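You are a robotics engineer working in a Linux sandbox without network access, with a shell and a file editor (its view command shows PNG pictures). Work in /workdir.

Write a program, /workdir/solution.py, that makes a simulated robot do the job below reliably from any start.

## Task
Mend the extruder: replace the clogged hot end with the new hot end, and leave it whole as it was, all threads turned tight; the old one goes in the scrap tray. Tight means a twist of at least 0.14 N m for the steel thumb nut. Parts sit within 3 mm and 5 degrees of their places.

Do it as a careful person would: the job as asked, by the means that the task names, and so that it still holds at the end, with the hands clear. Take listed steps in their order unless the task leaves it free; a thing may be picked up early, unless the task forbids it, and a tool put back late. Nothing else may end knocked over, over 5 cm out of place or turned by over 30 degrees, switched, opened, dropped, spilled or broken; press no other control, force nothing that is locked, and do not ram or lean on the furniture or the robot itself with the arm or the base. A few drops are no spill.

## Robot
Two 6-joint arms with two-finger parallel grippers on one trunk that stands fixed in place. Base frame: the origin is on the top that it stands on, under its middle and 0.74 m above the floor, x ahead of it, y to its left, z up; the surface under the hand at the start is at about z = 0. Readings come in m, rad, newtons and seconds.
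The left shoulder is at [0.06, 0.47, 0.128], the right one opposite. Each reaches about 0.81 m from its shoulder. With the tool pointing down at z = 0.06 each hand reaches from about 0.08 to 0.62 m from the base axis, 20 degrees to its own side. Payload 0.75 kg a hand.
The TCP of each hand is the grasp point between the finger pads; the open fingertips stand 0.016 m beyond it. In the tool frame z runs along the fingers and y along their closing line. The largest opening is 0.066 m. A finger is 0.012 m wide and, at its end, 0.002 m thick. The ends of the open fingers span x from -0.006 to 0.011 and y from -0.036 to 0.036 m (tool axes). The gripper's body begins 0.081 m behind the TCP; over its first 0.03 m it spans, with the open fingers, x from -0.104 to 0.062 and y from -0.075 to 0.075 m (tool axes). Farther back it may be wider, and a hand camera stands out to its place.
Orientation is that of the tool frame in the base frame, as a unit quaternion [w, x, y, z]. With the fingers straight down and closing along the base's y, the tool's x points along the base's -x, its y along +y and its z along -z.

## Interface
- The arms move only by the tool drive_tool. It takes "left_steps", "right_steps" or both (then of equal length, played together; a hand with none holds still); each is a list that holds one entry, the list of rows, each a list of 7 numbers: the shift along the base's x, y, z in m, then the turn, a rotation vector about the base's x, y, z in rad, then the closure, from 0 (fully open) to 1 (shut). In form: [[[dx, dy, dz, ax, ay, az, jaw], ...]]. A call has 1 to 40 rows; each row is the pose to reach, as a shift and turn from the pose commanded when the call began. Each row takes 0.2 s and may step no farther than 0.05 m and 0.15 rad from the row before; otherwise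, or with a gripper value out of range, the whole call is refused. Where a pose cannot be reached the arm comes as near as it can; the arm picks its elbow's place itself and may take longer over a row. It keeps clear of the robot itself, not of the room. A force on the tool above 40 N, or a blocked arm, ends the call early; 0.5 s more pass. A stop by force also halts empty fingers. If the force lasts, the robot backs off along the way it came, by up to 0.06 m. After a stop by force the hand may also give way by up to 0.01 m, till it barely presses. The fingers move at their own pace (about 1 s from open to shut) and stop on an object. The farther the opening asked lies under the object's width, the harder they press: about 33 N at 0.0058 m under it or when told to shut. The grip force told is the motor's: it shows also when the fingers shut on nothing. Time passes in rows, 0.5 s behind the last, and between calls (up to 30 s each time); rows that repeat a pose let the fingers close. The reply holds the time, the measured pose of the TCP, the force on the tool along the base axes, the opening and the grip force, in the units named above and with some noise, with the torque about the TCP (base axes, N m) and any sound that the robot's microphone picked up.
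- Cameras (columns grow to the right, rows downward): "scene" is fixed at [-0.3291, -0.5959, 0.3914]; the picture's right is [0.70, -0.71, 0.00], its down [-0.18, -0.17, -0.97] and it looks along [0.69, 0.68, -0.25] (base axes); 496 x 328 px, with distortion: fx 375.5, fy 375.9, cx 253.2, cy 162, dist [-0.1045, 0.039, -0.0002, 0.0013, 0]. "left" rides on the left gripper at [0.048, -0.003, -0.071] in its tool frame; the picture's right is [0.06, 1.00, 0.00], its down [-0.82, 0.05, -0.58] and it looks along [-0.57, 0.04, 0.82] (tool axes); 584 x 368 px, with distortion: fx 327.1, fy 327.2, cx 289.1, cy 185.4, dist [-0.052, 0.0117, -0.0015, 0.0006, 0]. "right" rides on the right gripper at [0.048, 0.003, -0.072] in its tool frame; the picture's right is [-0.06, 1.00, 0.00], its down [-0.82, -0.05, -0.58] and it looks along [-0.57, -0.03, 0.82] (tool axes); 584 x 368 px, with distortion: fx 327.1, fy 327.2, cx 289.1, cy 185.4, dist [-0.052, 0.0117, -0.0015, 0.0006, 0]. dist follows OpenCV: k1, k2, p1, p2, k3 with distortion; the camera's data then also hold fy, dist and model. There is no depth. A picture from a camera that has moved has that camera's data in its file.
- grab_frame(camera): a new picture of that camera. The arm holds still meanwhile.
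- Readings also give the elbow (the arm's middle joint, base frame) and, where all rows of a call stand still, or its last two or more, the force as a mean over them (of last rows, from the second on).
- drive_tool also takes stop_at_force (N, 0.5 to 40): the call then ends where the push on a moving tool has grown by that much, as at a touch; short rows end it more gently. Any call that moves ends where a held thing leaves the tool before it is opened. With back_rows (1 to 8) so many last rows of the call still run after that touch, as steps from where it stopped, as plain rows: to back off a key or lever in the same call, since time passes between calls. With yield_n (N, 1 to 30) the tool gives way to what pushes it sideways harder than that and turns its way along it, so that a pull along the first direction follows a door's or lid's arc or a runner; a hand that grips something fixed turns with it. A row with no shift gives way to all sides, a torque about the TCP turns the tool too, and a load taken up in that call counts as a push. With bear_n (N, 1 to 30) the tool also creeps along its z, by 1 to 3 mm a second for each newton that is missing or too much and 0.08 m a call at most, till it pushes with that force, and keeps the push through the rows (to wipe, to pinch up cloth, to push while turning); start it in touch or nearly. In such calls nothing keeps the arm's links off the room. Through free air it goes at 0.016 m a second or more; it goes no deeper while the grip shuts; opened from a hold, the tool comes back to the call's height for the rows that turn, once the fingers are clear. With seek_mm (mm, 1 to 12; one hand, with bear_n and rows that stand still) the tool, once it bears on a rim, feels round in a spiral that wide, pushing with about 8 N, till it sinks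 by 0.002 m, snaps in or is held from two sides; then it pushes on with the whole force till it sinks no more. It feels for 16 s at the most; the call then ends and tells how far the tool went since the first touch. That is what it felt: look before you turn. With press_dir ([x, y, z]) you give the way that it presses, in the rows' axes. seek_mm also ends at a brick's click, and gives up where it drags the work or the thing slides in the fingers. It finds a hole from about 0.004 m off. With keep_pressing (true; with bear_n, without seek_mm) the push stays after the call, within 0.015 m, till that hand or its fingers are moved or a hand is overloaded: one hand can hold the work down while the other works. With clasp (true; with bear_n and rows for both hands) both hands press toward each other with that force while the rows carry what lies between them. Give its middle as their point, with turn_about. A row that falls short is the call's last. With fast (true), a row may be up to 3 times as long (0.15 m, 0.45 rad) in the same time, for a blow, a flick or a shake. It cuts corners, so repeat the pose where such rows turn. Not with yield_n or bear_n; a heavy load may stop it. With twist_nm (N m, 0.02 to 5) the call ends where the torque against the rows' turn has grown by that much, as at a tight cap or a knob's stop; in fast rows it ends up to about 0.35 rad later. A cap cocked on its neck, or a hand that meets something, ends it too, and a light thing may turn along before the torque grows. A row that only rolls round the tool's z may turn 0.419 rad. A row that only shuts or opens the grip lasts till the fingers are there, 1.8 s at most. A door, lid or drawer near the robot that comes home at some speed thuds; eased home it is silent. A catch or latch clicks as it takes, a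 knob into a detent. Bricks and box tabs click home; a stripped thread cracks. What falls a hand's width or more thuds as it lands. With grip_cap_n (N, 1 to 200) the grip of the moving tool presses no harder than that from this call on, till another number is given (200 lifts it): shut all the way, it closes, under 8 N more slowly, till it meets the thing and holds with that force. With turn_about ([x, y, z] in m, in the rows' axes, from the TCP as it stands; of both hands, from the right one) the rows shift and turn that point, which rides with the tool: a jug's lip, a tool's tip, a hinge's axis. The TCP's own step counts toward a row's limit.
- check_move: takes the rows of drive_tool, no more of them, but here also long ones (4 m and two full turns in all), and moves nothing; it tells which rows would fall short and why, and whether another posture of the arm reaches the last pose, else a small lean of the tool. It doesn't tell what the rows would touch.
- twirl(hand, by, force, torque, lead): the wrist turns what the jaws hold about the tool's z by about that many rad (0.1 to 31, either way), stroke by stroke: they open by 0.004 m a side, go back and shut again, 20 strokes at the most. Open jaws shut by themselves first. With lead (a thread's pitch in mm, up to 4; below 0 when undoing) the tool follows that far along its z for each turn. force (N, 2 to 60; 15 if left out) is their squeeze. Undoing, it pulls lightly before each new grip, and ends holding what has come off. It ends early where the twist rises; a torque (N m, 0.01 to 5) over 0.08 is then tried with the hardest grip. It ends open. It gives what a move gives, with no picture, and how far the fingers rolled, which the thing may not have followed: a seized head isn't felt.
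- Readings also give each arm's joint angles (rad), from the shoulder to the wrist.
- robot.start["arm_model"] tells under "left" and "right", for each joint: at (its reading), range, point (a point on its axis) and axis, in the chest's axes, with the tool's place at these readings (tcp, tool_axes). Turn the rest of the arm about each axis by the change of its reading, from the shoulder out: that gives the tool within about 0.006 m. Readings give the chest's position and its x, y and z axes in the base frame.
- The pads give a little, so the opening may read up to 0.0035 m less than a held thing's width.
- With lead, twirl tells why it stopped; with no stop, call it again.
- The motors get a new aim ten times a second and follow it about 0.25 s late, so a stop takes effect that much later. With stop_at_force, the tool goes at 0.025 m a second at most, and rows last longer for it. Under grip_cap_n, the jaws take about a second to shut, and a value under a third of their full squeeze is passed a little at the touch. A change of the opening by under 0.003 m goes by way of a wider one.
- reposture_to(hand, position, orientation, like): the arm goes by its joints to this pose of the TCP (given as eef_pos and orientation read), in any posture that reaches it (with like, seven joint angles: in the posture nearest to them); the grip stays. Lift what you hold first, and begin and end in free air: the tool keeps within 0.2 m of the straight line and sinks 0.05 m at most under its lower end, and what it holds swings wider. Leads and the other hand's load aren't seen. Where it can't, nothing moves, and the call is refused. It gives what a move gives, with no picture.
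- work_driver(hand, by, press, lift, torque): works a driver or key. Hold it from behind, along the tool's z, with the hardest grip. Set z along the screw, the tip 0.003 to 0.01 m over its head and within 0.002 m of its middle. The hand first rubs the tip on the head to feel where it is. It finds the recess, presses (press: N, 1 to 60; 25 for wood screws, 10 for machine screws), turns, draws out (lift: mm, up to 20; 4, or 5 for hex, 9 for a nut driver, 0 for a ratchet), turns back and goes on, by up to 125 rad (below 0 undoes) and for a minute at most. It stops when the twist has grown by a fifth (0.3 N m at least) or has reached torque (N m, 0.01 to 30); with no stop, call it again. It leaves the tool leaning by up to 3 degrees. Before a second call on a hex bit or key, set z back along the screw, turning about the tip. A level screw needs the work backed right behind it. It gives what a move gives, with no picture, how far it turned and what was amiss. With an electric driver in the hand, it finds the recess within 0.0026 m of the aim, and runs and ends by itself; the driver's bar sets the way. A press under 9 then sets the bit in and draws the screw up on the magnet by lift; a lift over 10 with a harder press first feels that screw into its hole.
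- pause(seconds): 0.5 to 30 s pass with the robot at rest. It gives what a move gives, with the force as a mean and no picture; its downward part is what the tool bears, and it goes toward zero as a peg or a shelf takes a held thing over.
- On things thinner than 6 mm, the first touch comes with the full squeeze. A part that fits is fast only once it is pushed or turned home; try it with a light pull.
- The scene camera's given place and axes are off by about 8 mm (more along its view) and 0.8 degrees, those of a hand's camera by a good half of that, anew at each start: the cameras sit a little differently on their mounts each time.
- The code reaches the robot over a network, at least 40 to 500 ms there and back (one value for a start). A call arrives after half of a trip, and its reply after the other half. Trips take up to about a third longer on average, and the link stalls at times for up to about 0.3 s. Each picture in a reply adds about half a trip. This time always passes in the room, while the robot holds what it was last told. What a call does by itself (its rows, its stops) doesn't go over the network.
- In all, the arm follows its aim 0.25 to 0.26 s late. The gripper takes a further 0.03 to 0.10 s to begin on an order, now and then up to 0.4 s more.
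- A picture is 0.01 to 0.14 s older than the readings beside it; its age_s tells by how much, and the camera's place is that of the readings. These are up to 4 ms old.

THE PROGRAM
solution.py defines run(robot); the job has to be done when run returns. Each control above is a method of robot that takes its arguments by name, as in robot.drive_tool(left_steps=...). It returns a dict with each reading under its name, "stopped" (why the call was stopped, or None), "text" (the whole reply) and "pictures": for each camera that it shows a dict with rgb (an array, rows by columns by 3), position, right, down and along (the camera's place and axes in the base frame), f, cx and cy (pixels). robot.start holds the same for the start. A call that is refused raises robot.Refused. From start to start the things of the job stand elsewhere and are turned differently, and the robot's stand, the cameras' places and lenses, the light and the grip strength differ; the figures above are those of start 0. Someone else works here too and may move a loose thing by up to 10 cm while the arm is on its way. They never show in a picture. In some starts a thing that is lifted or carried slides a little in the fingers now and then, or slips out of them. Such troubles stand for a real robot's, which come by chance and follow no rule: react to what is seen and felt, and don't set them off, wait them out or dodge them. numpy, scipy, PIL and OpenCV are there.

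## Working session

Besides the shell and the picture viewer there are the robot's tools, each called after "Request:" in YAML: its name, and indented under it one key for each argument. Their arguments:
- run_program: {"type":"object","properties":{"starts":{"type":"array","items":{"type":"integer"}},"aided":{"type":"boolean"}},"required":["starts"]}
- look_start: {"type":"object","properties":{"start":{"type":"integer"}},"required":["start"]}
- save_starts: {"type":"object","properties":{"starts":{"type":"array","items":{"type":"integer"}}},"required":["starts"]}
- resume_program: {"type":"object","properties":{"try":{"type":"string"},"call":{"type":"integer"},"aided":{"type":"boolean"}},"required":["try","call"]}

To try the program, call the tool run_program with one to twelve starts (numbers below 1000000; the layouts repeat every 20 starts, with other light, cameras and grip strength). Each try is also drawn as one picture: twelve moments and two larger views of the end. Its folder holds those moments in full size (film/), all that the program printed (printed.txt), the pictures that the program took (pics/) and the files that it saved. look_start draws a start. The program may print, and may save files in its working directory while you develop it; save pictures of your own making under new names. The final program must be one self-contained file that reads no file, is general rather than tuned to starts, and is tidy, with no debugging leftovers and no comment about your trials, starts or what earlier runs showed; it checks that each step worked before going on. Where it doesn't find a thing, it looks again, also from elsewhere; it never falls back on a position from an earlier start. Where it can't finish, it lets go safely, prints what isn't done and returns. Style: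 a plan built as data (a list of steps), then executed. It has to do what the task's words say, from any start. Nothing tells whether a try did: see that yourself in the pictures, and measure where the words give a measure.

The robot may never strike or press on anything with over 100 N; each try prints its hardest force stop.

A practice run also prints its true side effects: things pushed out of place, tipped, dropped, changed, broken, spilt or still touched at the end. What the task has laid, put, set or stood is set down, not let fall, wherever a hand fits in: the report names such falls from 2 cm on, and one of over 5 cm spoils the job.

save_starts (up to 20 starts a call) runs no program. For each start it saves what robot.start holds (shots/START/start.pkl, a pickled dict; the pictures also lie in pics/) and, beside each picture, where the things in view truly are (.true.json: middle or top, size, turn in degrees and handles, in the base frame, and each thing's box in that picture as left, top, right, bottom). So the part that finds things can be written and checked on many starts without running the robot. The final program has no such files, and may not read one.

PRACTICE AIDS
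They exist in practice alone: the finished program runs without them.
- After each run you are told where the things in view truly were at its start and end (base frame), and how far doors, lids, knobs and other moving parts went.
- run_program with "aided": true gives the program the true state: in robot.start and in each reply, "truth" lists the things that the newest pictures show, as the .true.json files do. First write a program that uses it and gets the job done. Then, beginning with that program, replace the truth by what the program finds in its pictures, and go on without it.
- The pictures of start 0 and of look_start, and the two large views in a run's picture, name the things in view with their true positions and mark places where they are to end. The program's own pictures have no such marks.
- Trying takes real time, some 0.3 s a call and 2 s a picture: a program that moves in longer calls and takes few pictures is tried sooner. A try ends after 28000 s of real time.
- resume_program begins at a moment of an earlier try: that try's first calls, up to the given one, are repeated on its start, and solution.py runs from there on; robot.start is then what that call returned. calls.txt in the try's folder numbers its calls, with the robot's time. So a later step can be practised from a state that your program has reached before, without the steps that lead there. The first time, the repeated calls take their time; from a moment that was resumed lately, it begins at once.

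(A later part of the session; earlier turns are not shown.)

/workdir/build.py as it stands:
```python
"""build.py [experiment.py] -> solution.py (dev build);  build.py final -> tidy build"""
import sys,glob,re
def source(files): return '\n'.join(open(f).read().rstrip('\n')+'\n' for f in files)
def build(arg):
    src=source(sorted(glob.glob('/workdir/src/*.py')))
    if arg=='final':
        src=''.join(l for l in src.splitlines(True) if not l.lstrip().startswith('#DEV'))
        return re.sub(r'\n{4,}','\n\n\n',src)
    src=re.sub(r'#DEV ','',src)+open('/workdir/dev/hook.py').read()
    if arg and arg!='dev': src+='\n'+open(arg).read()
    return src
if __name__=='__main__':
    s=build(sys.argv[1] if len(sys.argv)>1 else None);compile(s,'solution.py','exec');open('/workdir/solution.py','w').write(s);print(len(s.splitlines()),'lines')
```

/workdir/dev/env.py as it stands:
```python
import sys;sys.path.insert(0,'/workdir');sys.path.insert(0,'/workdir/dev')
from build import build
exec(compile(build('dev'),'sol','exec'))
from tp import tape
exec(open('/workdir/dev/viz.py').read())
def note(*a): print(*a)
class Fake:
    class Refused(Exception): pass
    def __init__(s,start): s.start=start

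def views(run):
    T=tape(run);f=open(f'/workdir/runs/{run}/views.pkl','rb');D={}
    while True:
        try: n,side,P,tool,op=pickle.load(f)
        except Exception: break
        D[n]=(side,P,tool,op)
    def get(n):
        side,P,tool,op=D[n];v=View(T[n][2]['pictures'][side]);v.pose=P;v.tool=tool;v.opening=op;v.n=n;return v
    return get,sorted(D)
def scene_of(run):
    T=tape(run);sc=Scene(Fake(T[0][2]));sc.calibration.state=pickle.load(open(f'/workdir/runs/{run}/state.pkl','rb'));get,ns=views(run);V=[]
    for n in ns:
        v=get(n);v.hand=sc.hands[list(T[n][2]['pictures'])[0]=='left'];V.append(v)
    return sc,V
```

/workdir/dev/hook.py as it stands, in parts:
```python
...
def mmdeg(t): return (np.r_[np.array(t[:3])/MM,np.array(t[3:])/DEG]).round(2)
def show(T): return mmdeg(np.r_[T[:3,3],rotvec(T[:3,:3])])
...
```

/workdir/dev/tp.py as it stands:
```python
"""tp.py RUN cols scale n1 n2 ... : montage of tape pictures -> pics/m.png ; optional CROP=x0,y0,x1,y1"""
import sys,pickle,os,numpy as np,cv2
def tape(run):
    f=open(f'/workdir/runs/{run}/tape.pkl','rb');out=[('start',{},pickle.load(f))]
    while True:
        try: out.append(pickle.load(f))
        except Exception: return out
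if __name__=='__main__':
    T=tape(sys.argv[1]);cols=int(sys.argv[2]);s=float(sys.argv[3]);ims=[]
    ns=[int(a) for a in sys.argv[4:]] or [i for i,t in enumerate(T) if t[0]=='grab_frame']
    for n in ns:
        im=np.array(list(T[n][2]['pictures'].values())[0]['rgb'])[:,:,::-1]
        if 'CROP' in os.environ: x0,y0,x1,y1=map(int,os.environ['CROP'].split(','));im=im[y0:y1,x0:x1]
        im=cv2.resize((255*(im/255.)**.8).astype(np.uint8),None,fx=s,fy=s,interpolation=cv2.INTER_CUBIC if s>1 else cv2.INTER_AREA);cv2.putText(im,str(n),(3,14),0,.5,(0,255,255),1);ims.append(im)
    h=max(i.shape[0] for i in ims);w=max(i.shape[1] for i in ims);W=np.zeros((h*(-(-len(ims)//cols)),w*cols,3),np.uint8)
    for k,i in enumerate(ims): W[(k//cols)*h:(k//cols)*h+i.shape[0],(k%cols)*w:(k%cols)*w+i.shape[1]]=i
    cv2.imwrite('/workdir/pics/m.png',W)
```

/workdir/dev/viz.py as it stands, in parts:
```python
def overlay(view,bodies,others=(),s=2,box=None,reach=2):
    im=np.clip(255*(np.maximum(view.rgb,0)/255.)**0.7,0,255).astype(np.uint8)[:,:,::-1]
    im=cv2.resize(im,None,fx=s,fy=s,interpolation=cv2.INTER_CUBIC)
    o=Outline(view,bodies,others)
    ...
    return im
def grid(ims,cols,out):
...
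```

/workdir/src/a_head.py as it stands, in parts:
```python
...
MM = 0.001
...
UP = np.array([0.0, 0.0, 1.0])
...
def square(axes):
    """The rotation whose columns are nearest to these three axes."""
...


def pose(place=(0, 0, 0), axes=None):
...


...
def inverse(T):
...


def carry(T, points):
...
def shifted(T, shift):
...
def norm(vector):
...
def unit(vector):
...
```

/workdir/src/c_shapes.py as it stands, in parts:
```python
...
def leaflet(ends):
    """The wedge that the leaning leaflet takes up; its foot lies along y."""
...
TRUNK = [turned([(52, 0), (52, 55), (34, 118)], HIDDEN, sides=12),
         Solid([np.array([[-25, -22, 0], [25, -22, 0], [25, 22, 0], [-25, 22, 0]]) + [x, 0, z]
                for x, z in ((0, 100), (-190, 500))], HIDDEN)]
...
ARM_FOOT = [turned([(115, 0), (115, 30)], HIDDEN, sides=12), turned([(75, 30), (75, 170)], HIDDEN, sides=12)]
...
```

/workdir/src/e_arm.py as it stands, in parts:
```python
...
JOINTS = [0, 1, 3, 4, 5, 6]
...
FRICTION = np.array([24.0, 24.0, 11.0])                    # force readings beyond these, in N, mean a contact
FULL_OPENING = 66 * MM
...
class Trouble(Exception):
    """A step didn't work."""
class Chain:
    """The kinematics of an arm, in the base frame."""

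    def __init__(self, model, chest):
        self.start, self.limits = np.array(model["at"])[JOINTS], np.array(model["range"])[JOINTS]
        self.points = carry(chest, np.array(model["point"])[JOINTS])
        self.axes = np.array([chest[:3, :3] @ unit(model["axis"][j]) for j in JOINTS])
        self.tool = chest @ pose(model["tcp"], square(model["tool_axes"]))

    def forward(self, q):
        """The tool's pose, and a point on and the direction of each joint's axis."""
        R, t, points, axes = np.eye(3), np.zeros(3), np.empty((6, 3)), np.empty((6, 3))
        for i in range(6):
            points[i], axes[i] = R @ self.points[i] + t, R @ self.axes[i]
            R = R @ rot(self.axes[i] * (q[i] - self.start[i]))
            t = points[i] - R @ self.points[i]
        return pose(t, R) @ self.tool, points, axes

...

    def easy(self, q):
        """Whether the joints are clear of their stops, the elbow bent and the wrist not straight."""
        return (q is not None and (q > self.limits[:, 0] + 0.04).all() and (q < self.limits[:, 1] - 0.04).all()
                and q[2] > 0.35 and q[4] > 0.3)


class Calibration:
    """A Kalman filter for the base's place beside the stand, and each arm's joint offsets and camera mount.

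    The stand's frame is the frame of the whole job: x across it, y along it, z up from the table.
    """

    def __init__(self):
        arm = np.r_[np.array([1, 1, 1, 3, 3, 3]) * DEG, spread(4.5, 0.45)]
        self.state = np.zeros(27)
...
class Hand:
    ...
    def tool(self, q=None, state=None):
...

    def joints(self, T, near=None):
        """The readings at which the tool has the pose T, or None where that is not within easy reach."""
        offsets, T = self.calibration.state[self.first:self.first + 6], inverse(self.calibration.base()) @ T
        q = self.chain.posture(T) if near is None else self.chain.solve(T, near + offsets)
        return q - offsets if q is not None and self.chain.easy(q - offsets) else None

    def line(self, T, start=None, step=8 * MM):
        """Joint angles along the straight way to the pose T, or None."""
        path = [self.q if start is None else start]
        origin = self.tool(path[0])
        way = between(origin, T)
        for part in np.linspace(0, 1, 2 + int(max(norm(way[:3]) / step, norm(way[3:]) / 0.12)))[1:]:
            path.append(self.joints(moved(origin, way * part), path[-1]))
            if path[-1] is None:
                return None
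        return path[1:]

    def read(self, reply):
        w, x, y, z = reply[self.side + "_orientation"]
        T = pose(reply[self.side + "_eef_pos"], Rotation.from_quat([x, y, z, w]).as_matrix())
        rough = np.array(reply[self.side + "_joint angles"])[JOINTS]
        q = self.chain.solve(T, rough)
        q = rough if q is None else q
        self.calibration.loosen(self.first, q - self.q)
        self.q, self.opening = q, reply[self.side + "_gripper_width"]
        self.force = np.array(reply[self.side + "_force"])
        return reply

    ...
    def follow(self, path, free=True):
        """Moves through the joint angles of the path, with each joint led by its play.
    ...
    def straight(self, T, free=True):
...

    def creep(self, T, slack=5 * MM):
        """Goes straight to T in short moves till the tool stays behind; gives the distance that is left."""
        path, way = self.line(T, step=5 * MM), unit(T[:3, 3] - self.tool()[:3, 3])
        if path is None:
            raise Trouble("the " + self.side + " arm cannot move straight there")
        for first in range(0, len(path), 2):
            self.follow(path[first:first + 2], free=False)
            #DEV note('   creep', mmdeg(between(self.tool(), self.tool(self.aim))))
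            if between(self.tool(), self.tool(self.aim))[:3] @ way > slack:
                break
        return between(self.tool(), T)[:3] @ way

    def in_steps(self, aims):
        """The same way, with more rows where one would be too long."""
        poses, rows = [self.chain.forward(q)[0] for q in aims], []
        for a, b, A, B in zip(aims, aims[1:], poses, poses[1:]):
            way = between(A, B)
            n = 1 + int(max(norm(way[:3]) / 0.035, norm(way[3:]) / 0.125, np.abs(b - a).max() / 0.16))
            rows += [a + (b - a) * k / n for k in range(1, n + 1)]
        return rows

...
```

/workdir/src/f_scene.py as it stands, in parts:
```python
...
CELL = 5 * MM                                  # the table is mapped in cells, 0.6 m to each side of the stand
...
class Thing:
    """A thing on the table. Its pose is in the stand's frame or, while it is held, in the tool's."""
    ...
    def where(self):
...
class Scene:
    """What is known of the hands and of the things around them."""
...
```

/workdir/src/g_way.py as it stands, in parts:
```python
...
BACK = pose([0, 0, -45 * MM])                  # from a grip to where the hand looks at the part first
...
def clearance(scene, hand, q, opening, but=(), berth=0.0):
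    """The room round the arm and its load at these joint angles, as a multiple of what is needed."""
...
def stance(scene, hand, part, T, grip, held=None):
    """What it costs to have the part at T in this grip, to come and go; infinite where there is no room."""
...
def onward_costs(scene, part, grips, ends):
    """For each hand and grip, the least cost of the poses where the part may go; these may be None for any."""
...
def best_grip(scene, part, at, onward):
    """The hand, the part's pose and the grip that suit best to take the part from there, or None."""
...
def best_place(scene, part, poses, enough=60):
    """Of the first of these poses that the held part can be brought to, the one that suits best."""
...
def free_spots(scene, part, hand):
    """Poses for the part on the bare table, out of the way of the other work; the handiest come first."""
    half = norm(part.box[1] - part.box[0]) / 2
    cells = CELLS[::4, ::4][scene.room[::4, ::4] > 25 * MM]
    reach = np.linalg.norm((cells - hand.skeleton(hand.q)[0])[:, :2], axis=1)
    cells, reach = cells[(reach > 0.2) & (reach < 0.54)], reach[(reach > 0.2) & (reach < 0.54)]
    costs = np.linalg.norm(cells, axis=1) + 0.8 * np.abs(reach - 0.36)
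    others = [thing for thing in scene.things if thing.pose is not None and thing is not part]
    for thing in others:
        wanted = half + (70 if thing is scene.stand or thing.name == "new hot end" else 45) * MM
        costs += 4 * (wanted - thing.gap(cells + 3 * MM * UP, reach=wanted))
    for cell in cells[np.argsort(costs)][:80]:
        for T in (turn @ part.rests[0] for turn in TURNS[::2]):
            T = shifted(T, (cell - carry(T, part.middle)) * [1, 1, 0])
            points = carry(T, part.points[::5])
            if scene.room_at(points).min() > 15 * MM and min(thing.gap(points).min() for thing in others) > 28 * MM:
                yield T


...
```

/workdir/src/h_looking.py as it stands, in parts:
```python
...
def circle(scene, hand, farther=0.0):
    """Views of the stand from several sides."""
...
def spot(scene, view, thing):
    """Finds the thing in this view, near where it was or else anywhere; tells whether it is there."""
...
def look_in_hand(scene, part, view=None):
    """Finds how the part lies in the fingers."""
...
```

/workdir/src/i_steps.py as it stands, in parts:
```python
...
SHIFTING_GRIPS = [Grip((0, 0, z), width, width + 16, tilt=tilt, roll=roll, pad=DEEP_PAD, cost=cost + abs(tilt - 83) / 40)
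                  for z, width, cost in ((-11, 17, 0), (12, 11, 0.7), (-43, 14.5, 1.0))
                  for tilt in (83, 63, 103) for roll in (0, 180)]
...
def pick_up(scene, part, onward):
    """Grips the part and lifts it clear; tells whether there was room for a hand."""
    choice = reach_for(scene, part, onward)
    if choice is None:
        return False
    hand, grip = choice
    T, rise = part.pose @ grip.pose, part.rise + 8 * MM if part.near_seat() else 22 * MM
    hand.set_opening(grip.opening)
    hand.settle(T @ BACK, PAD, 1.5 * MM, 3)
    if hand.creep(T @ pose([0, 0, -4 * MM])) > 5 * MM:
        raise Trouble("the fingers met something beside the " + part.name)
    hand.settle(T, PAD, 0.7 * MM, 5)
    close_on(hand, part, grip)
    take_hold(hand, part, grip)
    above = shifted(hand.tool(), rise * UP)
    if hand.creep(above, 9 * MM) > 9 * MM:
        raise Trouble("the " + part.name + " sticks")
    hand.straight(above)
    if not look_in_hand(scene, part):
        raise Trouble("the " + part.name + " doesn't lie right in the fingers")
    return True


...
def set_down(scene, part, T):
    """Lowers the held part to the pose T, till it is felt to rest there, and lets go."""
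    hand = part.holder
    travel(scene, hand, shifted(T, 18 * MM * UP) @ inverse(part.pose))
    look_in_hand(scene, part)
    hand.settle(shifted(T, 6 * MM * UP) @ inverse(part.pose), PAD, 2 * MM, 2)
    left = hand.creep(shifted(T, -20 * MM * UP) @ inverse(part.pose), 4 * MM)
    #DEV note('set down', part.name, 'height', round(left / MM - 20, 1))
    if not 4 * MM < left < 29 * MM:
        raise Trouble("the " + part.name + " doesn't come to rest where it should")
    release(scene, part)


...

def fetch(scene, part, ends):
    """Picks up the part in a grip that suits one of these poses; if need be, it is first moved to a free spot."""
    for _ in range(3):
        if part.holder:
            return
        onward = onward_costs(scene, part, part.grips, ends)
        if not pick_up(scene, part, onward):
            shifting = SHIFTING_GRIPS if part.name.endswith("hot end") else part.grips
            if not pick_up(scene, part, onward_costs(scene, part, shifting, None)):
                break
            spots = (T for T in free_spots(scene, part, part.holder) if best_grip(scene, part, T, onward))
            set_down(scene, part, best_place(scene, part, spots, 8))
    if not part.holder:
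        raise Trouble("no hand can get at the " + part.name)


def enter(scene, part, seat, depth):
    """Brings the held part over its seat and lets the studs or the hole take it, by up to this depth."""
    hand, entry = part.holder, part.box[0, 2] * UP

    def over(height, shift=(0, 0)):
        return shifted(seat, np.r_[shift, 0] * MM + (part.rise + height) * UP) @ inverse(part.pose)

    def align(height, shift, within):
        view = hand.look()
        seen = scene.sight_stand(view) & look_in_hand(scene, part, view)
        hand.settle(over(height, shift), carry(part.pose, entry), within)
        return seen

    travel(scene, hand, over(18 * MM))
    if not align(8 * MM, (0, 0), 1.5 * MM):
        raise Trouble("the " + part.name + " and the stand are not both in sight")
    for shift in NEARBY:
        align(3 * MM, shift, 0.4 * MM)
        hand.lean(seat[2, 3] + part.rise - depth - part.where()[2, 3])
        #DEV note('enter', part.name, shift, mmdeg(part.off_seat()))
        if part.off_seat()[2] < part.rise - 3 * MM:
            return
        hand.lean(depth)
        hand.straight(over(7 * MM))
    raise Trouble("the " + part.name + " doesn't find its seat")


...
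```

View /workdir/pics/m.png

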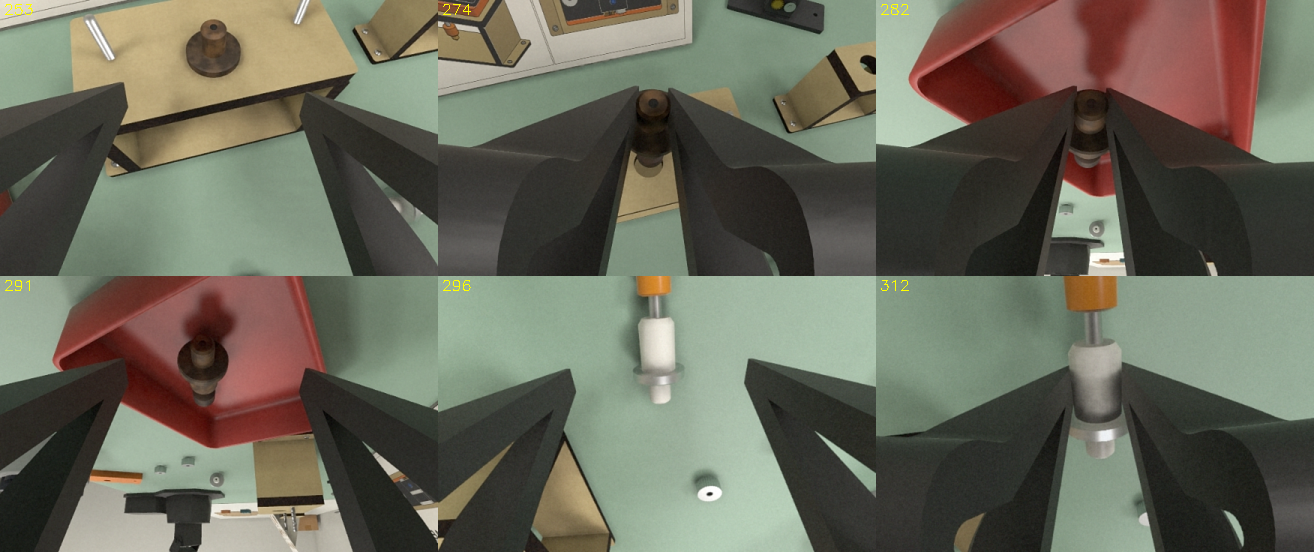

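```bash
cd /workdir && cat > dev/ed.py <<'EOF'
def sub(f,a,b,n=1):
    p='/workdir/src/'+f+'.py';s=open(p).read()
    assert s.count(a)>=1,('missing',f,a[:60])
    assert n==0 or s.count(a)==n,('count',s.count(a),f,a[:60])
    open(p,'w').write(s.replace(a,b))
def between(f,a,b,new):
    """replaces from the start of a up to the start of b"""
    p='/workdir/src/'+f+'.py';s=open(p).read()
    assert s.count(a)==1,('count',s.count(a),f,a[:60])
    i=s.index(a);j=s.index(b,i+len(a)) if b else len(s)
    open(p,'w').write(s[:i]+new+s[j:])
EOF
python - <<'EOF'
import sys;sys.path.insert(0,'dev')
from ed import *
between('e_arm','    """The kinematics of an arm, in the base frame."""','    def forward',
'''    """The kinematics of an arm, in the base frame. The last joint counts as turning about the tool's z."""

    def __init__(self, model, chest):
        self.tool = chest @ pose(model["tcp"], square(model["tool_axes"]))
        self.points = carry(chest, np.array(model["point"])[JOINTS])
        axes = np.array([chest[:3, :3] @ unit(model["axis"][j]) for j in JOINTS])
        self.signs = np.r_[np.ones(5), np.sign(axes[5] @ self.tool[:3, 2])]
        self.axes, self.start = axes * self.signs[:, None], np.array(model["at"])[JOINTS] * self.signs
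        self.limits = np.sort(np.array(model["range"])[JOINTS] * self.signs[:, None])

''')
between('e_arm','    def easy(self, q):','class Calibration',
'''    def ease(self, q):
        """Positive where the joints are clear of their stops, the elbow is bent and the wrist is not straight."""
        return min(np.minimum(q - self.limits[:, 0], self.limits[:, 1] - q).min() - 0.04, q[2] - 0.35, q[4] - 0.3)


''')
sub('e_arm','def joints(self, T, near=None):','def joints(self, T, near=None, least=0.0):')
sub('e_arm','self.chain.easy(q - offsets) else None','self.chain.ease(q - offsets) > least else None')
sub('e_arm','''        origin = self.tool(path[0])
''','''        origin, least = self.tool(path[0]), min(self.chain.ease(path[0]), 0.0) - 0.03
''')
sub('e_arm','way * part), path[-1]))','way * part), path[-1], least))')
sub('e_arm','''angles"])[JOINTS]
''','''angles"])[JOINTS] * self.chain.signs
''')
between('e_arm','    def creep(self','    def in_steps','''    def creep(self, T, slack=5 * MM, step=8 * MM):
        """Goes straight to T in short moves till the tool is held up; gives the distance that is left."""
        path, way = self.line(T, step=step), unit(T[:3, 3] - self.tool()[:3, 3])
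        if path is None:
            raise Trouble("the " + self.side + " arm cannot move straight there")
        for q in path:
            self.follow([q], free=False)
            #DEV note('   creep', mmdeg(between(self.tool(), self.tool(self.aim))))
            if between(self.tool(), self.tool(self.aim))[:3] @ way > slack or norm(self.force / FRICTION) > 1:
                break
        return between(self.tool(), T)[:3] @ way

''')
sub('i_steps','inverse(part.pose), 4 * MM)','inverse(part.pose), 4.5 * MM, 4 * MM)')
sub('i_steps','''    if not look_in_hand(scene, part):
        raise Trouble("the " + part.name + " doesn't lie right in the fingers")
    return True
''','''    look_in_hand(scene, part)
    return True
''')
between('i_steps','def fetch(','def enter','''def fetch(scene, part, ends):
    """Ends with the part in a grip that suits one of these poses; if need be, it is first moved to a free spot."""
    for _ in range(4):
        onward = onward_costs(scene, part, part.grips, ends)
        shifting = onward_costs(scene, part, SHIFTING_GRIPS if part.name.endswith("hot end") else part.grips, None)
        if not (part.holder or pick_up(scene, part, onward) or pick_up(scene, part, shifting)):
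            break
        if ends is None or any(stance(scene, part.holder, part, T, part.grip, part.pose) < np.inf for T in ends):
            return
        spots = (T for T in free_spots(scene, part, part.holder) if best_grip(scene, part, T, onward))
        set_down(scene, part, best_place(scene, part, spots, 8))
    raise Trouble("no hand can get at the " + part.name)


''')
sub('g_way','(reach < 0.54)','(reach < 0.5)',2)
EOF
OMP_NUM_THREADS=1 python -c "
exec(open('dev/env.py').read())
T=tape('014_start4');sc=Scene(Fake(T[0][2]))
for h in sc.hands: print(h.side,h.chain.signs,h.chain.limits.T,h.chain.axes.round(2).tolist())
"; python build.py dev
```

```text
right [1. 1. 1. 1. 1. 1.] [[-3.05 -1.82  0.03 -3.05 -1.83 -3.05]
 [ 3.05  1.22  3.11  3.05  2.2   3.05]] [[0.0, 0.0, 1.0], [-0.88, 0.48, 0.0], [-0.88, 0.48, 0.0], [0.44, 0.81, 0.39], [-0.88, 0.48, 0.0], [-0.01, -0.01, -1.0]]
left [ 1.  1.  1.  1.  1. -1.] [[-3.05 -1.82  0.03 -3.05 -1.83 -3.05]
 [ 3.05  1.22  3.11  3.05  2.2   3.05]] [[0.0, 0.0, -1.0], [0.76, 0.65, 0.0], [0.76, 0.65, 0.0], [-0.64, 0.74, -0.21], [0.76, 0.65, 0.0], [-0.01, 0.01, -1.0]]
1892 lines
```

Request:
run_program:
  starts: [4,10,0]

```text
start 4: the program ran to its end; ended at 709 s after 319 calls; force stops 0; side effects: none; picture: runs/015_start4/film.png
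truly, at the start (base frame, m): new hot end middle [0.121, 0.032, 0.011], turned 64.0 degrees; clamp plate middle [0.248, 0.01, 0.086], turned -90.0 degrees; motor unit middle [0.25, 0.01, 0.117], turned -90.0 degrees; steel thumb nut middle [0.252, 0.062, 0.104], turned -90.0 degrees; steel thumb nut middle [0.252, -0.042, 0.104], turned -90.0 degrees; clogged hot end middle [0.24, 0.01, 0.06], turned -90.0 degrees; scrap tray middle [0.237, 0.282, 0.018], turned -94.0 degrees; extruder leaflet middle [0.508, -0.059, 0.133], turned -92.0 degrees
truly, at the end (base frame, m): new hot end middle [0.121, 0.032, 0.011], turned 64.0 degrees; clamp plate middle [0.414, 0.286, 0.006], turned -61.0 degrees; motor unit middle [-0.032, 0.147, 0.025], turned -119.0 degrees; steel thumb nut middle [0.13, 0.148, 0.006], turned 108.0 degrees; steel thumb nut middle [0.13, -0.108, 0.006], turned -163.0 degrees; clogged hot end middle [0.238, 0.303, 0.015], turned -30.0 degrees; scrap top [0.237, 0.282, 0.004], turned -94.0 degrees; scrap tray middle [0.237, 0.282, 0.018], turned -94.0 degrees; yellow filament spool middle [0.55, -0.49, 0.03], turned -65.0 degrees
trouble 314 put_on no hand can get at the new hot end
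trouble 315 put_on no hand can get at the new hot end
trouble 316 put_on no hand can get at the new hot end
trouble 317 put_on no hand can get at the new hot end
Stopped, because no hand can get at the new hot end. Not done: put in the new hot end; put on the clamp plate; put on the motor unit; screw on the right nut; screw on the left nut; take the hands away.

start 10: the program ran to its end; ended at 388 s after 147 calls; force stops 0; side effects: ex nut1 is still touched; picture: runs/015_start10/film.png
truly, at the start (base frame, m): new hot end middle [0.126, -0.01, 0.011], turned 66.0 degrees; clamp plate middle [0.248, 0.01, 0.086], turned -90.0 degrees; motor unit middle [0.25, 0.01, 0.117], turned -90.0 degrees; steel thumb nut middle [0.252, 0.062, 0.104], turned -90.0 degrees; steel thumb nut middle [0.252, -0.042, 0.104], turned -90.0 degrees; clogged hot end middle [0.24, 0.01, 0.06], turned -90.0 degrees; scrap top [0.229, 0.179, 0.004], turned -90.0 degrees; scrap tray middle [0.229, 0.179, 0.018], turned -90.0 degrees; extruder leaflet middle [0.491, -0.065, 0.133], turned -101.0 degrees
truly, at the end (base frame, m): new hot end middle [0.126, -0.01, 0.011], turned 66.0 degrees; clamp plate middle [0.248, 0.01, 0.086], turned -90.0 degrees; motor unit middle [0.25, 0.01, 0.117], turned -90.0 degrees; steel thumb nut middle [0.252, 0.062, 0.104], turned -90.0 degrees; steel thumb nut middle [0.246, -0.403, 0.305], turned -21.0 degrees; clogged hot end middle [0.24, 0.01, 0.06], turned -90.0 degrees; scrap top [0.229, 0.179, 0.004], turned -90.0 degrees; scrap tray middle [0.229, 0.179, 0.018], turned -90.0 degrees; yellow filament spool middle [0.55, -0.49, 0.03], turned -65.0 degrees
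trouble 133 take_off_nut there is no room to put the right nut
trouble 136 take_off_nut there is no room to put the right nut
trouble 139 take_off_nut there is no room to put the right nut
trouble 142 take_off_nut there is no room to put the right nut
trouble 145 set_aside there is no room to put the right nut
Stopped, because there is no room to put the right nut. Not done: take off the right nut; take off the left nut; take off the motor unit; take off the clamp plate; lay the clogged hot end in the scrap tray; put in the new hot end; put on the clamp plate; put on the motor unit; screw on the right nut; screw on the left nut; take the hands away.

start 0: the program ran to its end; ended at 937 s after 411 calls; force stops 0; side effects: none; picture: runs/015_start0/film.png
truly, at the start (base frame, m): new hot end middle [0.186, -0.222, 0.011], turned 174.0 degrees; clamp plate middle [0.298, -0.09, 0.086], turned -90.0 degrees; motor unit middle [0.3, -0.09, 0.117], turned -90.0 degrees; steel thumb nut middle [0.302, -0.038, 0.104], turned -90.0 degrees; steel thumb nut middle [0.302, -0.142, 0.104], turned -90.0 degrees; clogged hot end middle [0.29, -0.09, 0.06], turned -90.0 degrees; scrap tray middle [0.255, 0.145, 0.018], turned -72.0 degrees; extruder leaflet middle [0.529, 0.034, 0.133], turned -88.0 degrees
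truly, at the end (base frame, m): new hot end middle [0.14, -0.198, 0.011], turned 34.0 degrees; clamp plate middle [-0.02, -0.166, 0.006], turned -30.0 degrees; motor unit middle [0.481, -0.313, 0.025], turned -120.0 degrees; steel thumb nut middle [0.103, -0.125, 0.006], turned -174.0 degrees; steel thumb nut middle [0.162, -0.087, 0.006], turned 160.0 degrees; clogged hot end middle [0.242, 0.141, 0.015], turned -11.0 degrees; scrap top [0.255, 0.143, 0.004], turned -72.0 degrees; scrap tray middle [0.255, 0.143, 0.018], turned -72.0 degrees
trouble 351 put_on the new hot end slipped out of the fingers
trouble 352 get_clear the right arm stopped: stopped in row 1 (right hand): the held thing left the tool; the commanded po
trouble 380 put_on the new hot end and the stand are not both in sight
trouble 387 put_on the new hot end and the stand are not both in sight
trouble 394 put_on the new hot end and the stand are not both in sight
Stopped, because the new hot end and the stand are not both in sight. Not done: put in the new hot end; put on the clamp plate; put on the motor unit; screw on the right nut; screw on the left nut; take the hands away.
```

```bash
cd /workdir; awk '/===== put in the new/,0' runs/015_start0/log.txt | grep -v "creep\|settle\|best grip" | cut -c1-190 | sed -n 30,100p; grep "pic" runs/015_start0/log.txt | tail -14 | tr '\n' ' '
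```

```text
match new hot end 325 [-0.04  0.07  0.1  -0.05  0.03  0.05] sd [0.16 0.08 0.33 1.92 0.61 0.33] share 0.65 80 alike 0.86
in hand new hot end [-0.69  0.06  0.3  -0.34 -1.14  0.02]
 #326 762s drive r 5  F [1.4, 2.0, -1.4] Tz 0.01 w 0.0168 33.4  
 #327 763s drive r 4  F [0.1, 1.6, -2.0] Tz 0.03 w 0.0168 33.0  
 #328 765s drive r 4  F [-0.2, 1.7, -1.5] Tz 0.04 w 0.0168 33.1  
 #329 766s drive r 4  F [-0.9, -3.7, 11.0] Tz -0.02 w 0.0168 33.2  
set down new hot end height -0.8
 #330 767s drive r 1  F [0.2, 0.4, -0.9] Tz 0.01 w 0.0168 32.6  
 #331 769s drive r 2  F [0.4, 1.5, -2.2] Tz 0.02 w 0.0328 0.1  
 #332 772s drive r 9  F [0.9, 2.4, 0.8] Tz -0.03 w 0.0328 0.2  
 #333 773s drive r 2  F [0.4, 3.3, 0.5] Tz 0.06 w 0.0658 0.1  
 #334 pic right
match new hot end 334 [ 0.27 -0.01 -0.56 -0.32 -0.19  0.41] sd [0.22 0.32 0.85 1.54 2.18 0.46] share 0.75 79 alike 0.92
travel right [-130.75 -185.84   66.74] (41, np.float64(0.117))
 #335 785s drive r 40  F [1.4, -0.2, 3.0] Tz 0.11 w 0.0658 0.1  
 #336 787s drive r 4  F [3.0, 1.2, -2.4] Tz 0.02 w 0.0658 0.0  
 #337 pic right
match new hot end 337 [-2.84 -0.45  0.07  0.61  0.38  0.06] sd [0.59 0.96 0.75 1.24 2.01 0.57] share 0.61 71 alike 0.78
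 #338 789s drive r 2  F [2.4, 1.5, -1.2] Tz -0.02 w 0.0297 0.0  
 #339 791s drive r 4  F [-1.3, -1.5, -0.2] Tz -0.03 w 0.0297 0.1  
 #340 793s drive r 4  F [0.6, 1.2, 0.0] Tz 0.06 w 0.0297 0.1  
 #341 794s drive r 4  F [0.9, 0.2, 0.7] Tz 0.16 w 0.0297 0.1  
 #342 796s drive r 4  F [0.7, 0.5, -0.6] Tz -0.04 w 0.0297 0.0  
 #343 798s drive r 4  F [2.3, 2.6, -2.7] Tz -0.02 w 0.0297 0.1  
 #344 799s drive r 4  F [0.0, 1.3, -3.7] Tz -0.08 w 0.0297 0.0  
 #345 801s drive r 4  F [2.2, 0.7, -1.9] Tz 0.12 w 0.0297 0.1  
 #346 803s drive r 4  F [-1.6, -0.6, -0.4] Tz 0.01 w 0.0297 0.1  
 #347 804s drive r 4  F [-1.0, -1.4, -2.1] Tz -0.01 w 0.0297 0.0  
 #348 806s drive r 4  F [2.7, 3.1, -2.0] Tz -0.06 w 0.0297 0.0  
 #349 808s drive r 2  F [0.8, 1.3, 0.5] Tz -0.12 w 0.0107 32.7  
 #350 809s drive r 4  F [1.4, 1.5, -0.8] Tz -0.02 w 0.0107 32.9  
 #351 811s drive r 4  F [-0.5, -1.2, 0.7] Tz 0.03 w 0.0 26.1  
TROUBLE put_on the new hot end slipped out of the fingers
 #352 812s drive r 1  F [-0.4, -1.7, 1.3] Tz 0.11 w 0.0 26.1 stopped in row 1 (right hand): the held thing left the tool; the commanded pose is now the measured one ['stopped in row 1 (right
TROUBLE get_clear the right arm stopped: stopped in row 1 (right hand): the held thing left the tool; the commanded pose is now the measured one
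travel right [ -87.48 -213.04  154.54] (9, np.float64(0.155))
 #353 816s drive r 12  F [3.9, 2.2, 0.4] Tz 0.03 w 0.0 25.7  
 #354 818s drive r 2  F [-1.1, -0.9, -0.6] Tz -0.04 w 0.0655 0.0  
 #355 pic right
stand right [-0.78 -1.11 -1.87 -0.26  0.03  0.03] sd [0.96 2.62 2.82 0.96 0.32 0.81] 0.77 123
match new hot end 355 [ 0.88 -2.68 -0.48  0.44  0.18 -1.3 ] sd [1.5  1.26 1.81 2.27 2.42 1.62] share 0.14 11 alike 0.49
guess new hot end 355 0.5 [-156.43 -162.98   13.96   83.7   -48.33   95.45]
match new hot end 355 [-1.95  4.27  0.29  0.74  0.25 -4.56] sd [1.36 1.24 1.89 1.49 2.67 0.75] share 0.70 64 alike 0.72
off seat new hot end [-149.78 -159.48  -66.03   51.39   24.43   -0.  ]
travel right [-147.12 -184.72   69.86] (11, np.float64(0.151))
 #356 826s drive r 14  F [-0.5, 1.3, -2.5] Tz 0.0 w 0.0655 0.0  
 #357 pic right
match new hot end 357 [-0.23 -0.14 -0.03  0.15  0.16  0.13] sd [0.34 0.72 0.7  1.12 2.14 0.44] share 0.65 79 alike 0.80
 #358 829s drive r 2  F [0.7, 0.4, -1.1] Tz 0.0 w 0.0295 0.1  
 #359 830s drive r 4  F [0.9, -0.1, -2.8] Tz -0.04 w 0.0295 0.0  
 #360 832s drive r 4  F [1.8, 3.9, -0.6] Tz 0.08 w 0.0295 0.0  
 #361 834s drive r 4  F [0.9, -0.3, -1.4] Tz 0.05 w 0.0295 0.1  
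 #362 835s drive r 4  F [1.6, 2.5, -1.6] Tz 0.05 w 0.0295 0.1  
 #363 837s drive r 4  F [1.7, 0.6, -2.4] Tz -0.07 w 0.0295 0.0  
 #364 838s drive r 4  F [-2.3, -0.1, -1.4] Tz -0.11 w 0.0295 0.2  
 #365 840s drive r 4  F [-0.1, 1.8, -1.9] Tz -0.04 w 0.0295 0.1  
 #366 842s drive r 4  F [0.6, 1.1, -1.9] Tz -0.01 w 0.0295 0.1  
 #367 843s drive r 4  F [1.3, 1.2, -1.3] Tz 0.06 w 0.0295 0.0  
 #368 845s drive r 4  F [3.1, 1.3, -2.4] Tz -0.01 w 0.0295 0.0  
 #369 846s drive r 4  F [0.7, -0.2, 0.8] Tz -0.06 w 0.0295 0.1  
 #370 848s drive r 4  F [0.5, 1.2, -2.9] Tz -0.05 w 0.0295 0.0  
 #371 850s drive r 2  F [1.8, 2.6, 0.9] Tz 0.04 w 0.0107 33.0  
 #372 851s drive r 4  F [-1.1, -1.9, 0.3] Tz 0.0 w 0.0107 32.3  
 #373 853s drive r 4  F [-2.3, -1.7, -1.5] Tz 0.0 w 0.0107 32.8  
 #374 855s drive r 4  F [-1.1, -2.8, 0.3] Tz 0.04 w 0.0107 33.4  
 #375 856s drive r 4  F [-1.2, -0.6, -2.0] Tz 0.02 w 0.0107 32.9  
 #376 pic right
match new hot end 376 [-0.16  0.92 -0.25  0.18  0.26  0.2 ] sd [0.98 0.2  1.03 1.74 0.37 0.95] share 0.75 53 alike 0.72
in hand new hot end [-2.16 -0.34 -1.59  1.    0.08 -0.07]
travel right [-19.02   0.63 174.37] (25, np.float64(0.196))
 #377 867s drive r 40  F [-0.4, 1.0, 3.5] Tz -0.19 w 0.0107 33.3  
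 #303 pic left  #306 pic right  #323 pic right  #325 pic right  #334 pic right  #337 pic right  #355 pic right  #357 pic right  #376 pic right  #379 pic right  #385 pic right  #392 pic right  #399 pic right  #410 pic right 
```

```bash
cd /workdir && awk '/#377 /,/#393 /' runs/015_start0/log.txt | cut -c1-190 ; python dev/tp.py 015_start0 3 0.75 337 355 357 376 379 385
```

```text
 #377 867s drive r 40  F [-0.4, 1.0, 3.5] Tz -0.19 w 0.0107 33.3  
 #378 868s drive r 1  F [1.1, 1.8, -0.9] Tz 0.01 w 0.0107 33.2  
 #379 pic right
stand right [-1.03  0.68 -0.43  0.02  0.06 -0.06] sd [0.59 0.39 2.19 1.37 1.1  1.23] 0.36 28
match new hot end 379 [-0.07  0.18 -0.11  0.01 -0.14 -0.12] sd [0.61 0.23 0.69 1.8  0.39 0.97] share 0.69 46 alike 0.59
match new hot end 379 [-0.04  0.23 -0.13  0.18 -0.13 -0.21] sd [0.68 0.22 0.76 3.35 0.4  1.64] share 0.71 48 alike 0.58
   settle [ 0.59 -1.12 -3.64  0.6  -0.97 -0.69]
 #380 870s drive r 4  F [0.9, 2.4, -0.4] Tz 0.0 w 0.0107 33.2  
   settle [-1.03  0.2  -1.03  0.21  0.24  0.16]
TROUBLE put_on the new hot end and the stand are not both in sight
 #381 872s drive r 1  F [0.6, 3.3, -1.2] Tz 0.04 w 0.0107 33.1  
 #382 873s drive r 4  F [0.9, -4.4, -1.3] Tz 0.22 w 0.0107 32.9  
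   creep [ 0.15  1.9  -0.36  0.25  0.02  0.03]
 #383 875s drive r 4  F [0.7, 1.3, -0.9] Tz 0.09 w 0.0107 33.2  
   creep [ 0.44  0.91  0.46 -0.11 -0.38 -0.07]
off seat new hot end [ 0.24 -0.95 83.01 -0.11  0.14  0.  ]
travel right [-19.02   0.63 174.37] (1, np.float64(0.174))
 #384 879s drive r 4  F [0.1, 2.3, -1.1] Tz 0.12 w 0.0107 32.7  
 #385 pic right
stand right [-0.77  0.59 -1.01  0.    0.06  0.01] sd [0.56 0.4  1.98 1.38 1.1  1.19] 0.39 32
match new hot end 385 [-0.03  0.25 -0.15 -0.   -0.13 -0.06] sd [1.28 0.22 1.32 1.76 0.38 0.99] share 0.68 45 alike 0.59
match new hot end 385 [ 0.26  0.27 -0.44 -0.03 -0.09 -0.04] sd [2.61 0.24 2.69 3.19 0.57 1.64] share 0.70 44 alike 0.57
   settle [  0.14   0.73 -10.16  -0.01  -0.15   0.29]
 #386 882s drive r 5  F [0.8, 1.2, -1.0] Tz 0.06 w 0.0107 33.1  
   settle [ 1.4   0.48  0.4   0.33  0.08 -0.45]
 #387 883s drive r 4  F [-0.2, -1.5, -1.4] Tz 0.09 w 0.0107 33.3  
   settle [ 0.47  0.34 -0.73 -0.29  0.39  0.11]
TROUBLE put_on the new hot end and the stand are not both in sight
 #388 884s drive r 1  F [-0.4, -0.4, -0.7] Tz 0.09 w 0.0107 33.2  
 #389 886s drive r 4  F [-1.0, 0.8, -2.0] Tz -0.09 w 0.0107 32.8  
   creep [-0.62 -0.   -0.36 -0.03  0.27 -0.16]
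 #390 888s drive r 4  F [-0.5, 1.8, -0.3] Tz -0.09 w 0.0107 32.6  
   creep [-0.56  0.5  -0.43 -0.29  0.03  0.23]
off seat new hot end [-0.31 -1.09 83.77  0.64 -0.43  0.  ]
travel right [-19.02   0.63 174.37] (1, np.float64(0.174))
 #391 892s drive r 4  F [-0.1, -2.8, -2.7] Tz 0.16 w 0.0107 33.2  
 #392 pic right
stand right [-0.78  0.75 -1.03  0.01  0.07 -0.01] sd [0.62 0.4  2.06 1.39 1.12 1.23] 0.38 32
match new hot end 392 [ 0.04  0.26 -0.13 -0.05  0.01 -0.14] sd [1.3  0.22 1.33 1.76 0.41 1.  ] share 0.75 47 alike 0.59
match new hot end 392 [ 6.62 -0.31  4.1   0.05 -8.45  0.29] sd [3.49 0.64 4.54 3.79 2.42 1.76] share 0.19 10 alike 0.40
   settle [ -1.48   0.98 -10.07   0.08  -0.05  -0.07]
 #393 895s drive r 5  F [0.6, 0.6, -2.1] Tz 0.1 w 0.0107 32.9  
```

View /workdir/pics/m.png

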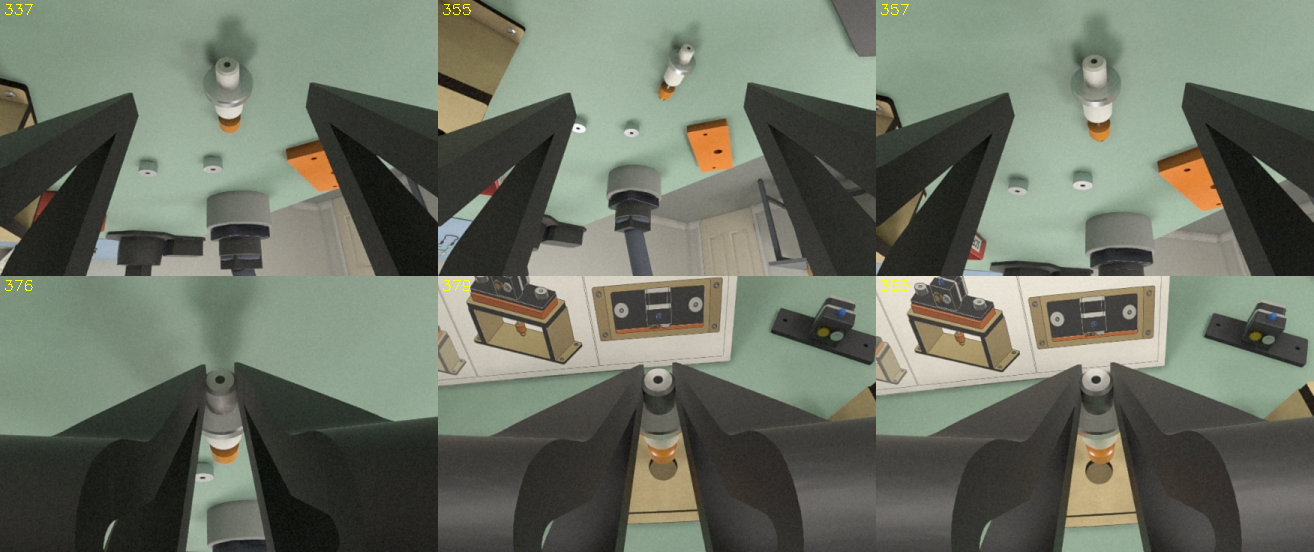

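```bash
cd /workdir && cat >> dev/env.py <<'EOF'

def known(run,k):
    """the scene as it was known before plan step k"""
    T=tape(run);K=pickle.load(open(f'/workdir/runs/{run}/known{k:02d}.pkl','rb'));sc=Scene(Fake(T[0][2]))
    sc.calibration.state,sc.calibration.covariance,sc.room,sc.untouched=K['state'],K['cov'],K['room'],K['untouched']
    for i,(name,P,found,box) in enumerate(K['things']):
        if i>=len(sc.things):
            sc.things.append(Thing(name,{'trunk':TRUNK,'foot of an arm':ARM_FOOT}.get(name) or leaflet(box[:,1]/MM),P))
        sc.things[i].pose,sc.things[i].found=P,found
    for h,(q,aim,sag,cl,pk,op) in zip(sc.hands,K['hands']): h.q,h.aim,h.sag,h.closure,h.parked,h.opening=q,aim,sag,cl,pk,op
    sc.tape=T
    return sc
def plan_view(sc,extra=(),out='/workdir/pics/m.png',s=3):
    im=np.zeros((241,241,3),np.uint8);im[sc.room>0]=(70,110,70);im=cv2.resize(im[::-1,::-1],None,fx=s,fy=s,interpolation=cv2.INTER_NEAREST)
    def dots(P,c):
        for p in P: cv2.circle(im,(int((120.5-p[1]/CELL)*s),int((120.5-p[0]/CELL)*s)),0,c,-1)
    for t in sc.things:
        if t.pose is not None: dots(carry(t.where(),t.points[::1+len(t.points)//3000]),(255,255,255) if t.name not in sc.parts else (0,200,255))
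    for P,c in extra: dots(P,c)
    if out: cv2.imwrite(out,im)
    return im
EOF
OMP_NUM_THREADS=1 python -c "
exec(open('dev/env.py').read())
a=known('015_start10',4);b=known('015_start4',9)
grid([plan_view(a,out=None),plan_view(b,out=None)],2,'pics/m.png')
sc=b;p=sc.parts['new hot end'];print(show(p.pose))
for h in sc.hands:
  for g in SHIFTING_GRIPS:
    tool=p.pose@g.pose;q=h.joints(tool)
    if q is None: print(h.side,'noik');continue
    r=[]
    for o,op in ((tool,g.opening),(tool@BACK,FULL_OPENING),(shifted(tool,.035*UP),g.opening)):
        n=h.joints(o,q);r.append(None if n is None else round(clearance(sc,h,n,op,[p]),2))
    worst=min((t for t in sc.things if t is not p and t.pose is not None),key=lambda t:clearance(sc,h,q,g.opening,[x for x in sc.things if x is not t]))
    print(h.side,q,r,worst.name)
" | cut -c1-150
```

```text
[-111.04   12.62   13.88  104.48  -25.22  118.12]
right [ 1.44  0.63  1.32  0.03  1.17 -1.18] [-1.28, 0.05, -0.18] trunk
right [1.43 0.62 1.34 0.03 1.16 1.95] [-0.67, 2.52, 2.05] trunk
right [ 1.3   0.58  1.45  0.42  1.04 -1.51] [-0.23, 1.74, 1.15] stand
right [1.28 0.58 1.47 0.43 1.04 1.62] [-0.44, 0.08, 0.6] stand
right [ 1.56  0.75  1.14 -0.28  1.4  -0.98] [-2.45, -1.79, -0.84] trunk
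right [ 1.56  0.73  1.17 -0.28  1.39  2.15] [-2.59, -0.69, -0.64] trunk
right [ 1.4   0.6   1.36  0.03  1.16 -1.23] [-1.02, 0.74, 0.33] trunk
right [1.38 0.59 1.38 0.03 1.15 1.9 ] [0.81, 3.23, 2.32] stand
right [ 1.25  0.56  1.47  0.42  1.06 -1.55] [-0.31, 0.84, 1.44] stand
right [1.24 0.56 1.49 0.43 1.05 1.57] [-0.48, 0.32, 0.14] stand
right [ 1.53  0.71  1.21 -0.29  1.36 -1.01] [-2.62, -0.45, -1.23] trunk
right [ 1.52  0.69  1.24 -0.29  1.35  2.12] [-1.59, -0.06, -0.12] trunk
right [ 1.5   0.68  1.25  0.03  1.19 -1.13] [-1.65, -1.4, -0.11] trunk
right [1.48 0.66 1.28 0.03 1.18 2.  ] [-1.65, -0.39, -0.44] trunk
right [ 1.36  0.61  1.41  0.42  1.03 -1.44] [-0.36, 1.52, 0.16] trunk
right [1.35 0.61 1.43 0.42 1.02 1.68] [-0.47, 1.0, 0.95] stand
right [ 1.62  0.82  1.03 -0.27  1.46 -0.95] [-2.21, -2.96, -1.11] trunk
right [ 1.61  0.8   1.06 -0.27  1.44  2.19] [-2.4, -3.2, -0.76] trunk
left [ 1.43  0.45  1.64 -0.01  1.03  2.21] [-1.28, 0.05, -0.18] trunk
left [ 1.42  0.46  1.62 -0.01  1.04 -0.92] [-0.67, 2.52, 2.05] trunk
left [1.31 0.6  1.42 0.25 1.35 2.41] [-0.23, 1.74, 1.15] stand
left [ 1.31  0.62  1.39  0.25  1.37 -0.73] [-0.44, 0.08, 0.61] stand
left [ 1.58  0.37  1.83 -0.44  0.8   1.79] [-2.45, -1.79, -0.84] trunk
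left [ 1.57  0.38  1.81 -0.43  0.81 -1.33] [-2.59, -0.69, -0.64] trunk
left [ 1.39  0.48  1.57 -0.01  1.07  2.25] [-1.02, 0.74, 0.33] trunk
left [ 1.38  0.5   1.55 -0.01  1.08 -0.88] [0.81, 3.23, 2.32] stand
left [1.28 0.65 1.32 0.24 1.41 2.43] [-0.31, 0.84, 1.44] stand
left [ 1.27  0.67  1.29  0.24  1.42 -0.71] [-0.48, 0.32, 0.14] stand
left [ 1.53  0.39  1.78 -0.42  0.81  1.85] [-2.62, -0.45, -1.22] trunk
left [ 1.52  0.4   1.76 -0.41  0.82 -1.27] [-1.59, -0.06, -0.12] trunk
left [ 1.5   0.4   1.73 -0.01  0.99  2.15] [-1.65, -1.4, -0.11] trunk
left [ 1.48  0.42  1.71 -0.01  1.   -0.98] [-1.65, -0.39, -0.44] trunk
left [1.36 0.54 1.53 0.27 1.28 2.38] [-0.36, 1.52, 0.16] trunk
left [ 1.36  0.56  1.51  0.27  1.29 -0.75] [-0.47, 1.0, 0.95] stand
left [ 1.65  0.34  1.9  -0.46  0.8   1.7 ] [-2.21, -2.96, -1.11] trunk
left [ 1.64  0.35  1.88 -0.45  0.8  -1.42] [-2.4, -3.2, -0.76] trunk
```

View /workdir/pics/m.png

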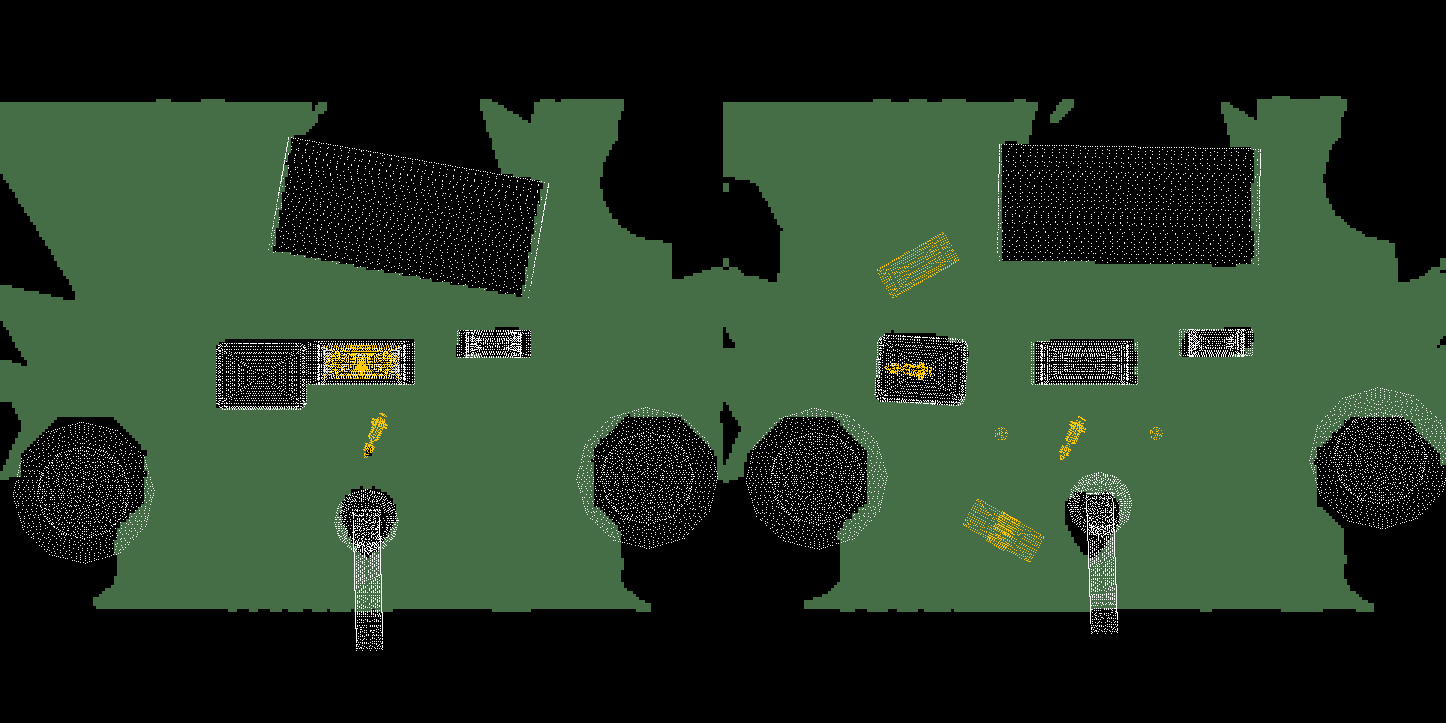

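```bash
cd /workdir && ls runs/015_start4/film | head -20; python -c "
import cv2,glob
f=sorted(glob.glob('runs/015_start0/film/*'))
for x in f: print(x,cv2.imread(x).shape)
"
```

```text
00_0s.png
01_30s.png
02_61s.png
03_99s.png
04_130s.png
05_167s.png
06_224s.png
07_279s.png
08_357s.png
09_464s.png
10_582s.png
11_709s.png
runs/015_start0/film/00_0s.png (400, 640, 3)
runs/015_start0/film/01_38s.png (400, 640, 3)
runs/015_start0/film/02_66s.png (400, 640, 3)
runs/015_start0/film/03_103s.png (400, 640, 3)
runs/015_start0/film/04_158s.png (400, 640, 3)
runs/015_start0/film/05_207s.png (400, 640, 3)
runs/015_start0/film/06_291s.png (400, 640, 3)
runs/015_start0/film/07_370s.png (400, 640, 3)
runs/015_start0/film/08_516s.png (400, 640, 3)
runs/015_start0/film/09_739s.png (400, 640, 3)
runs/015_start0/film/10_827s.png (400, 640, 3)
runs/015_start0/film/11_937s.png (400, 640, 3)
```

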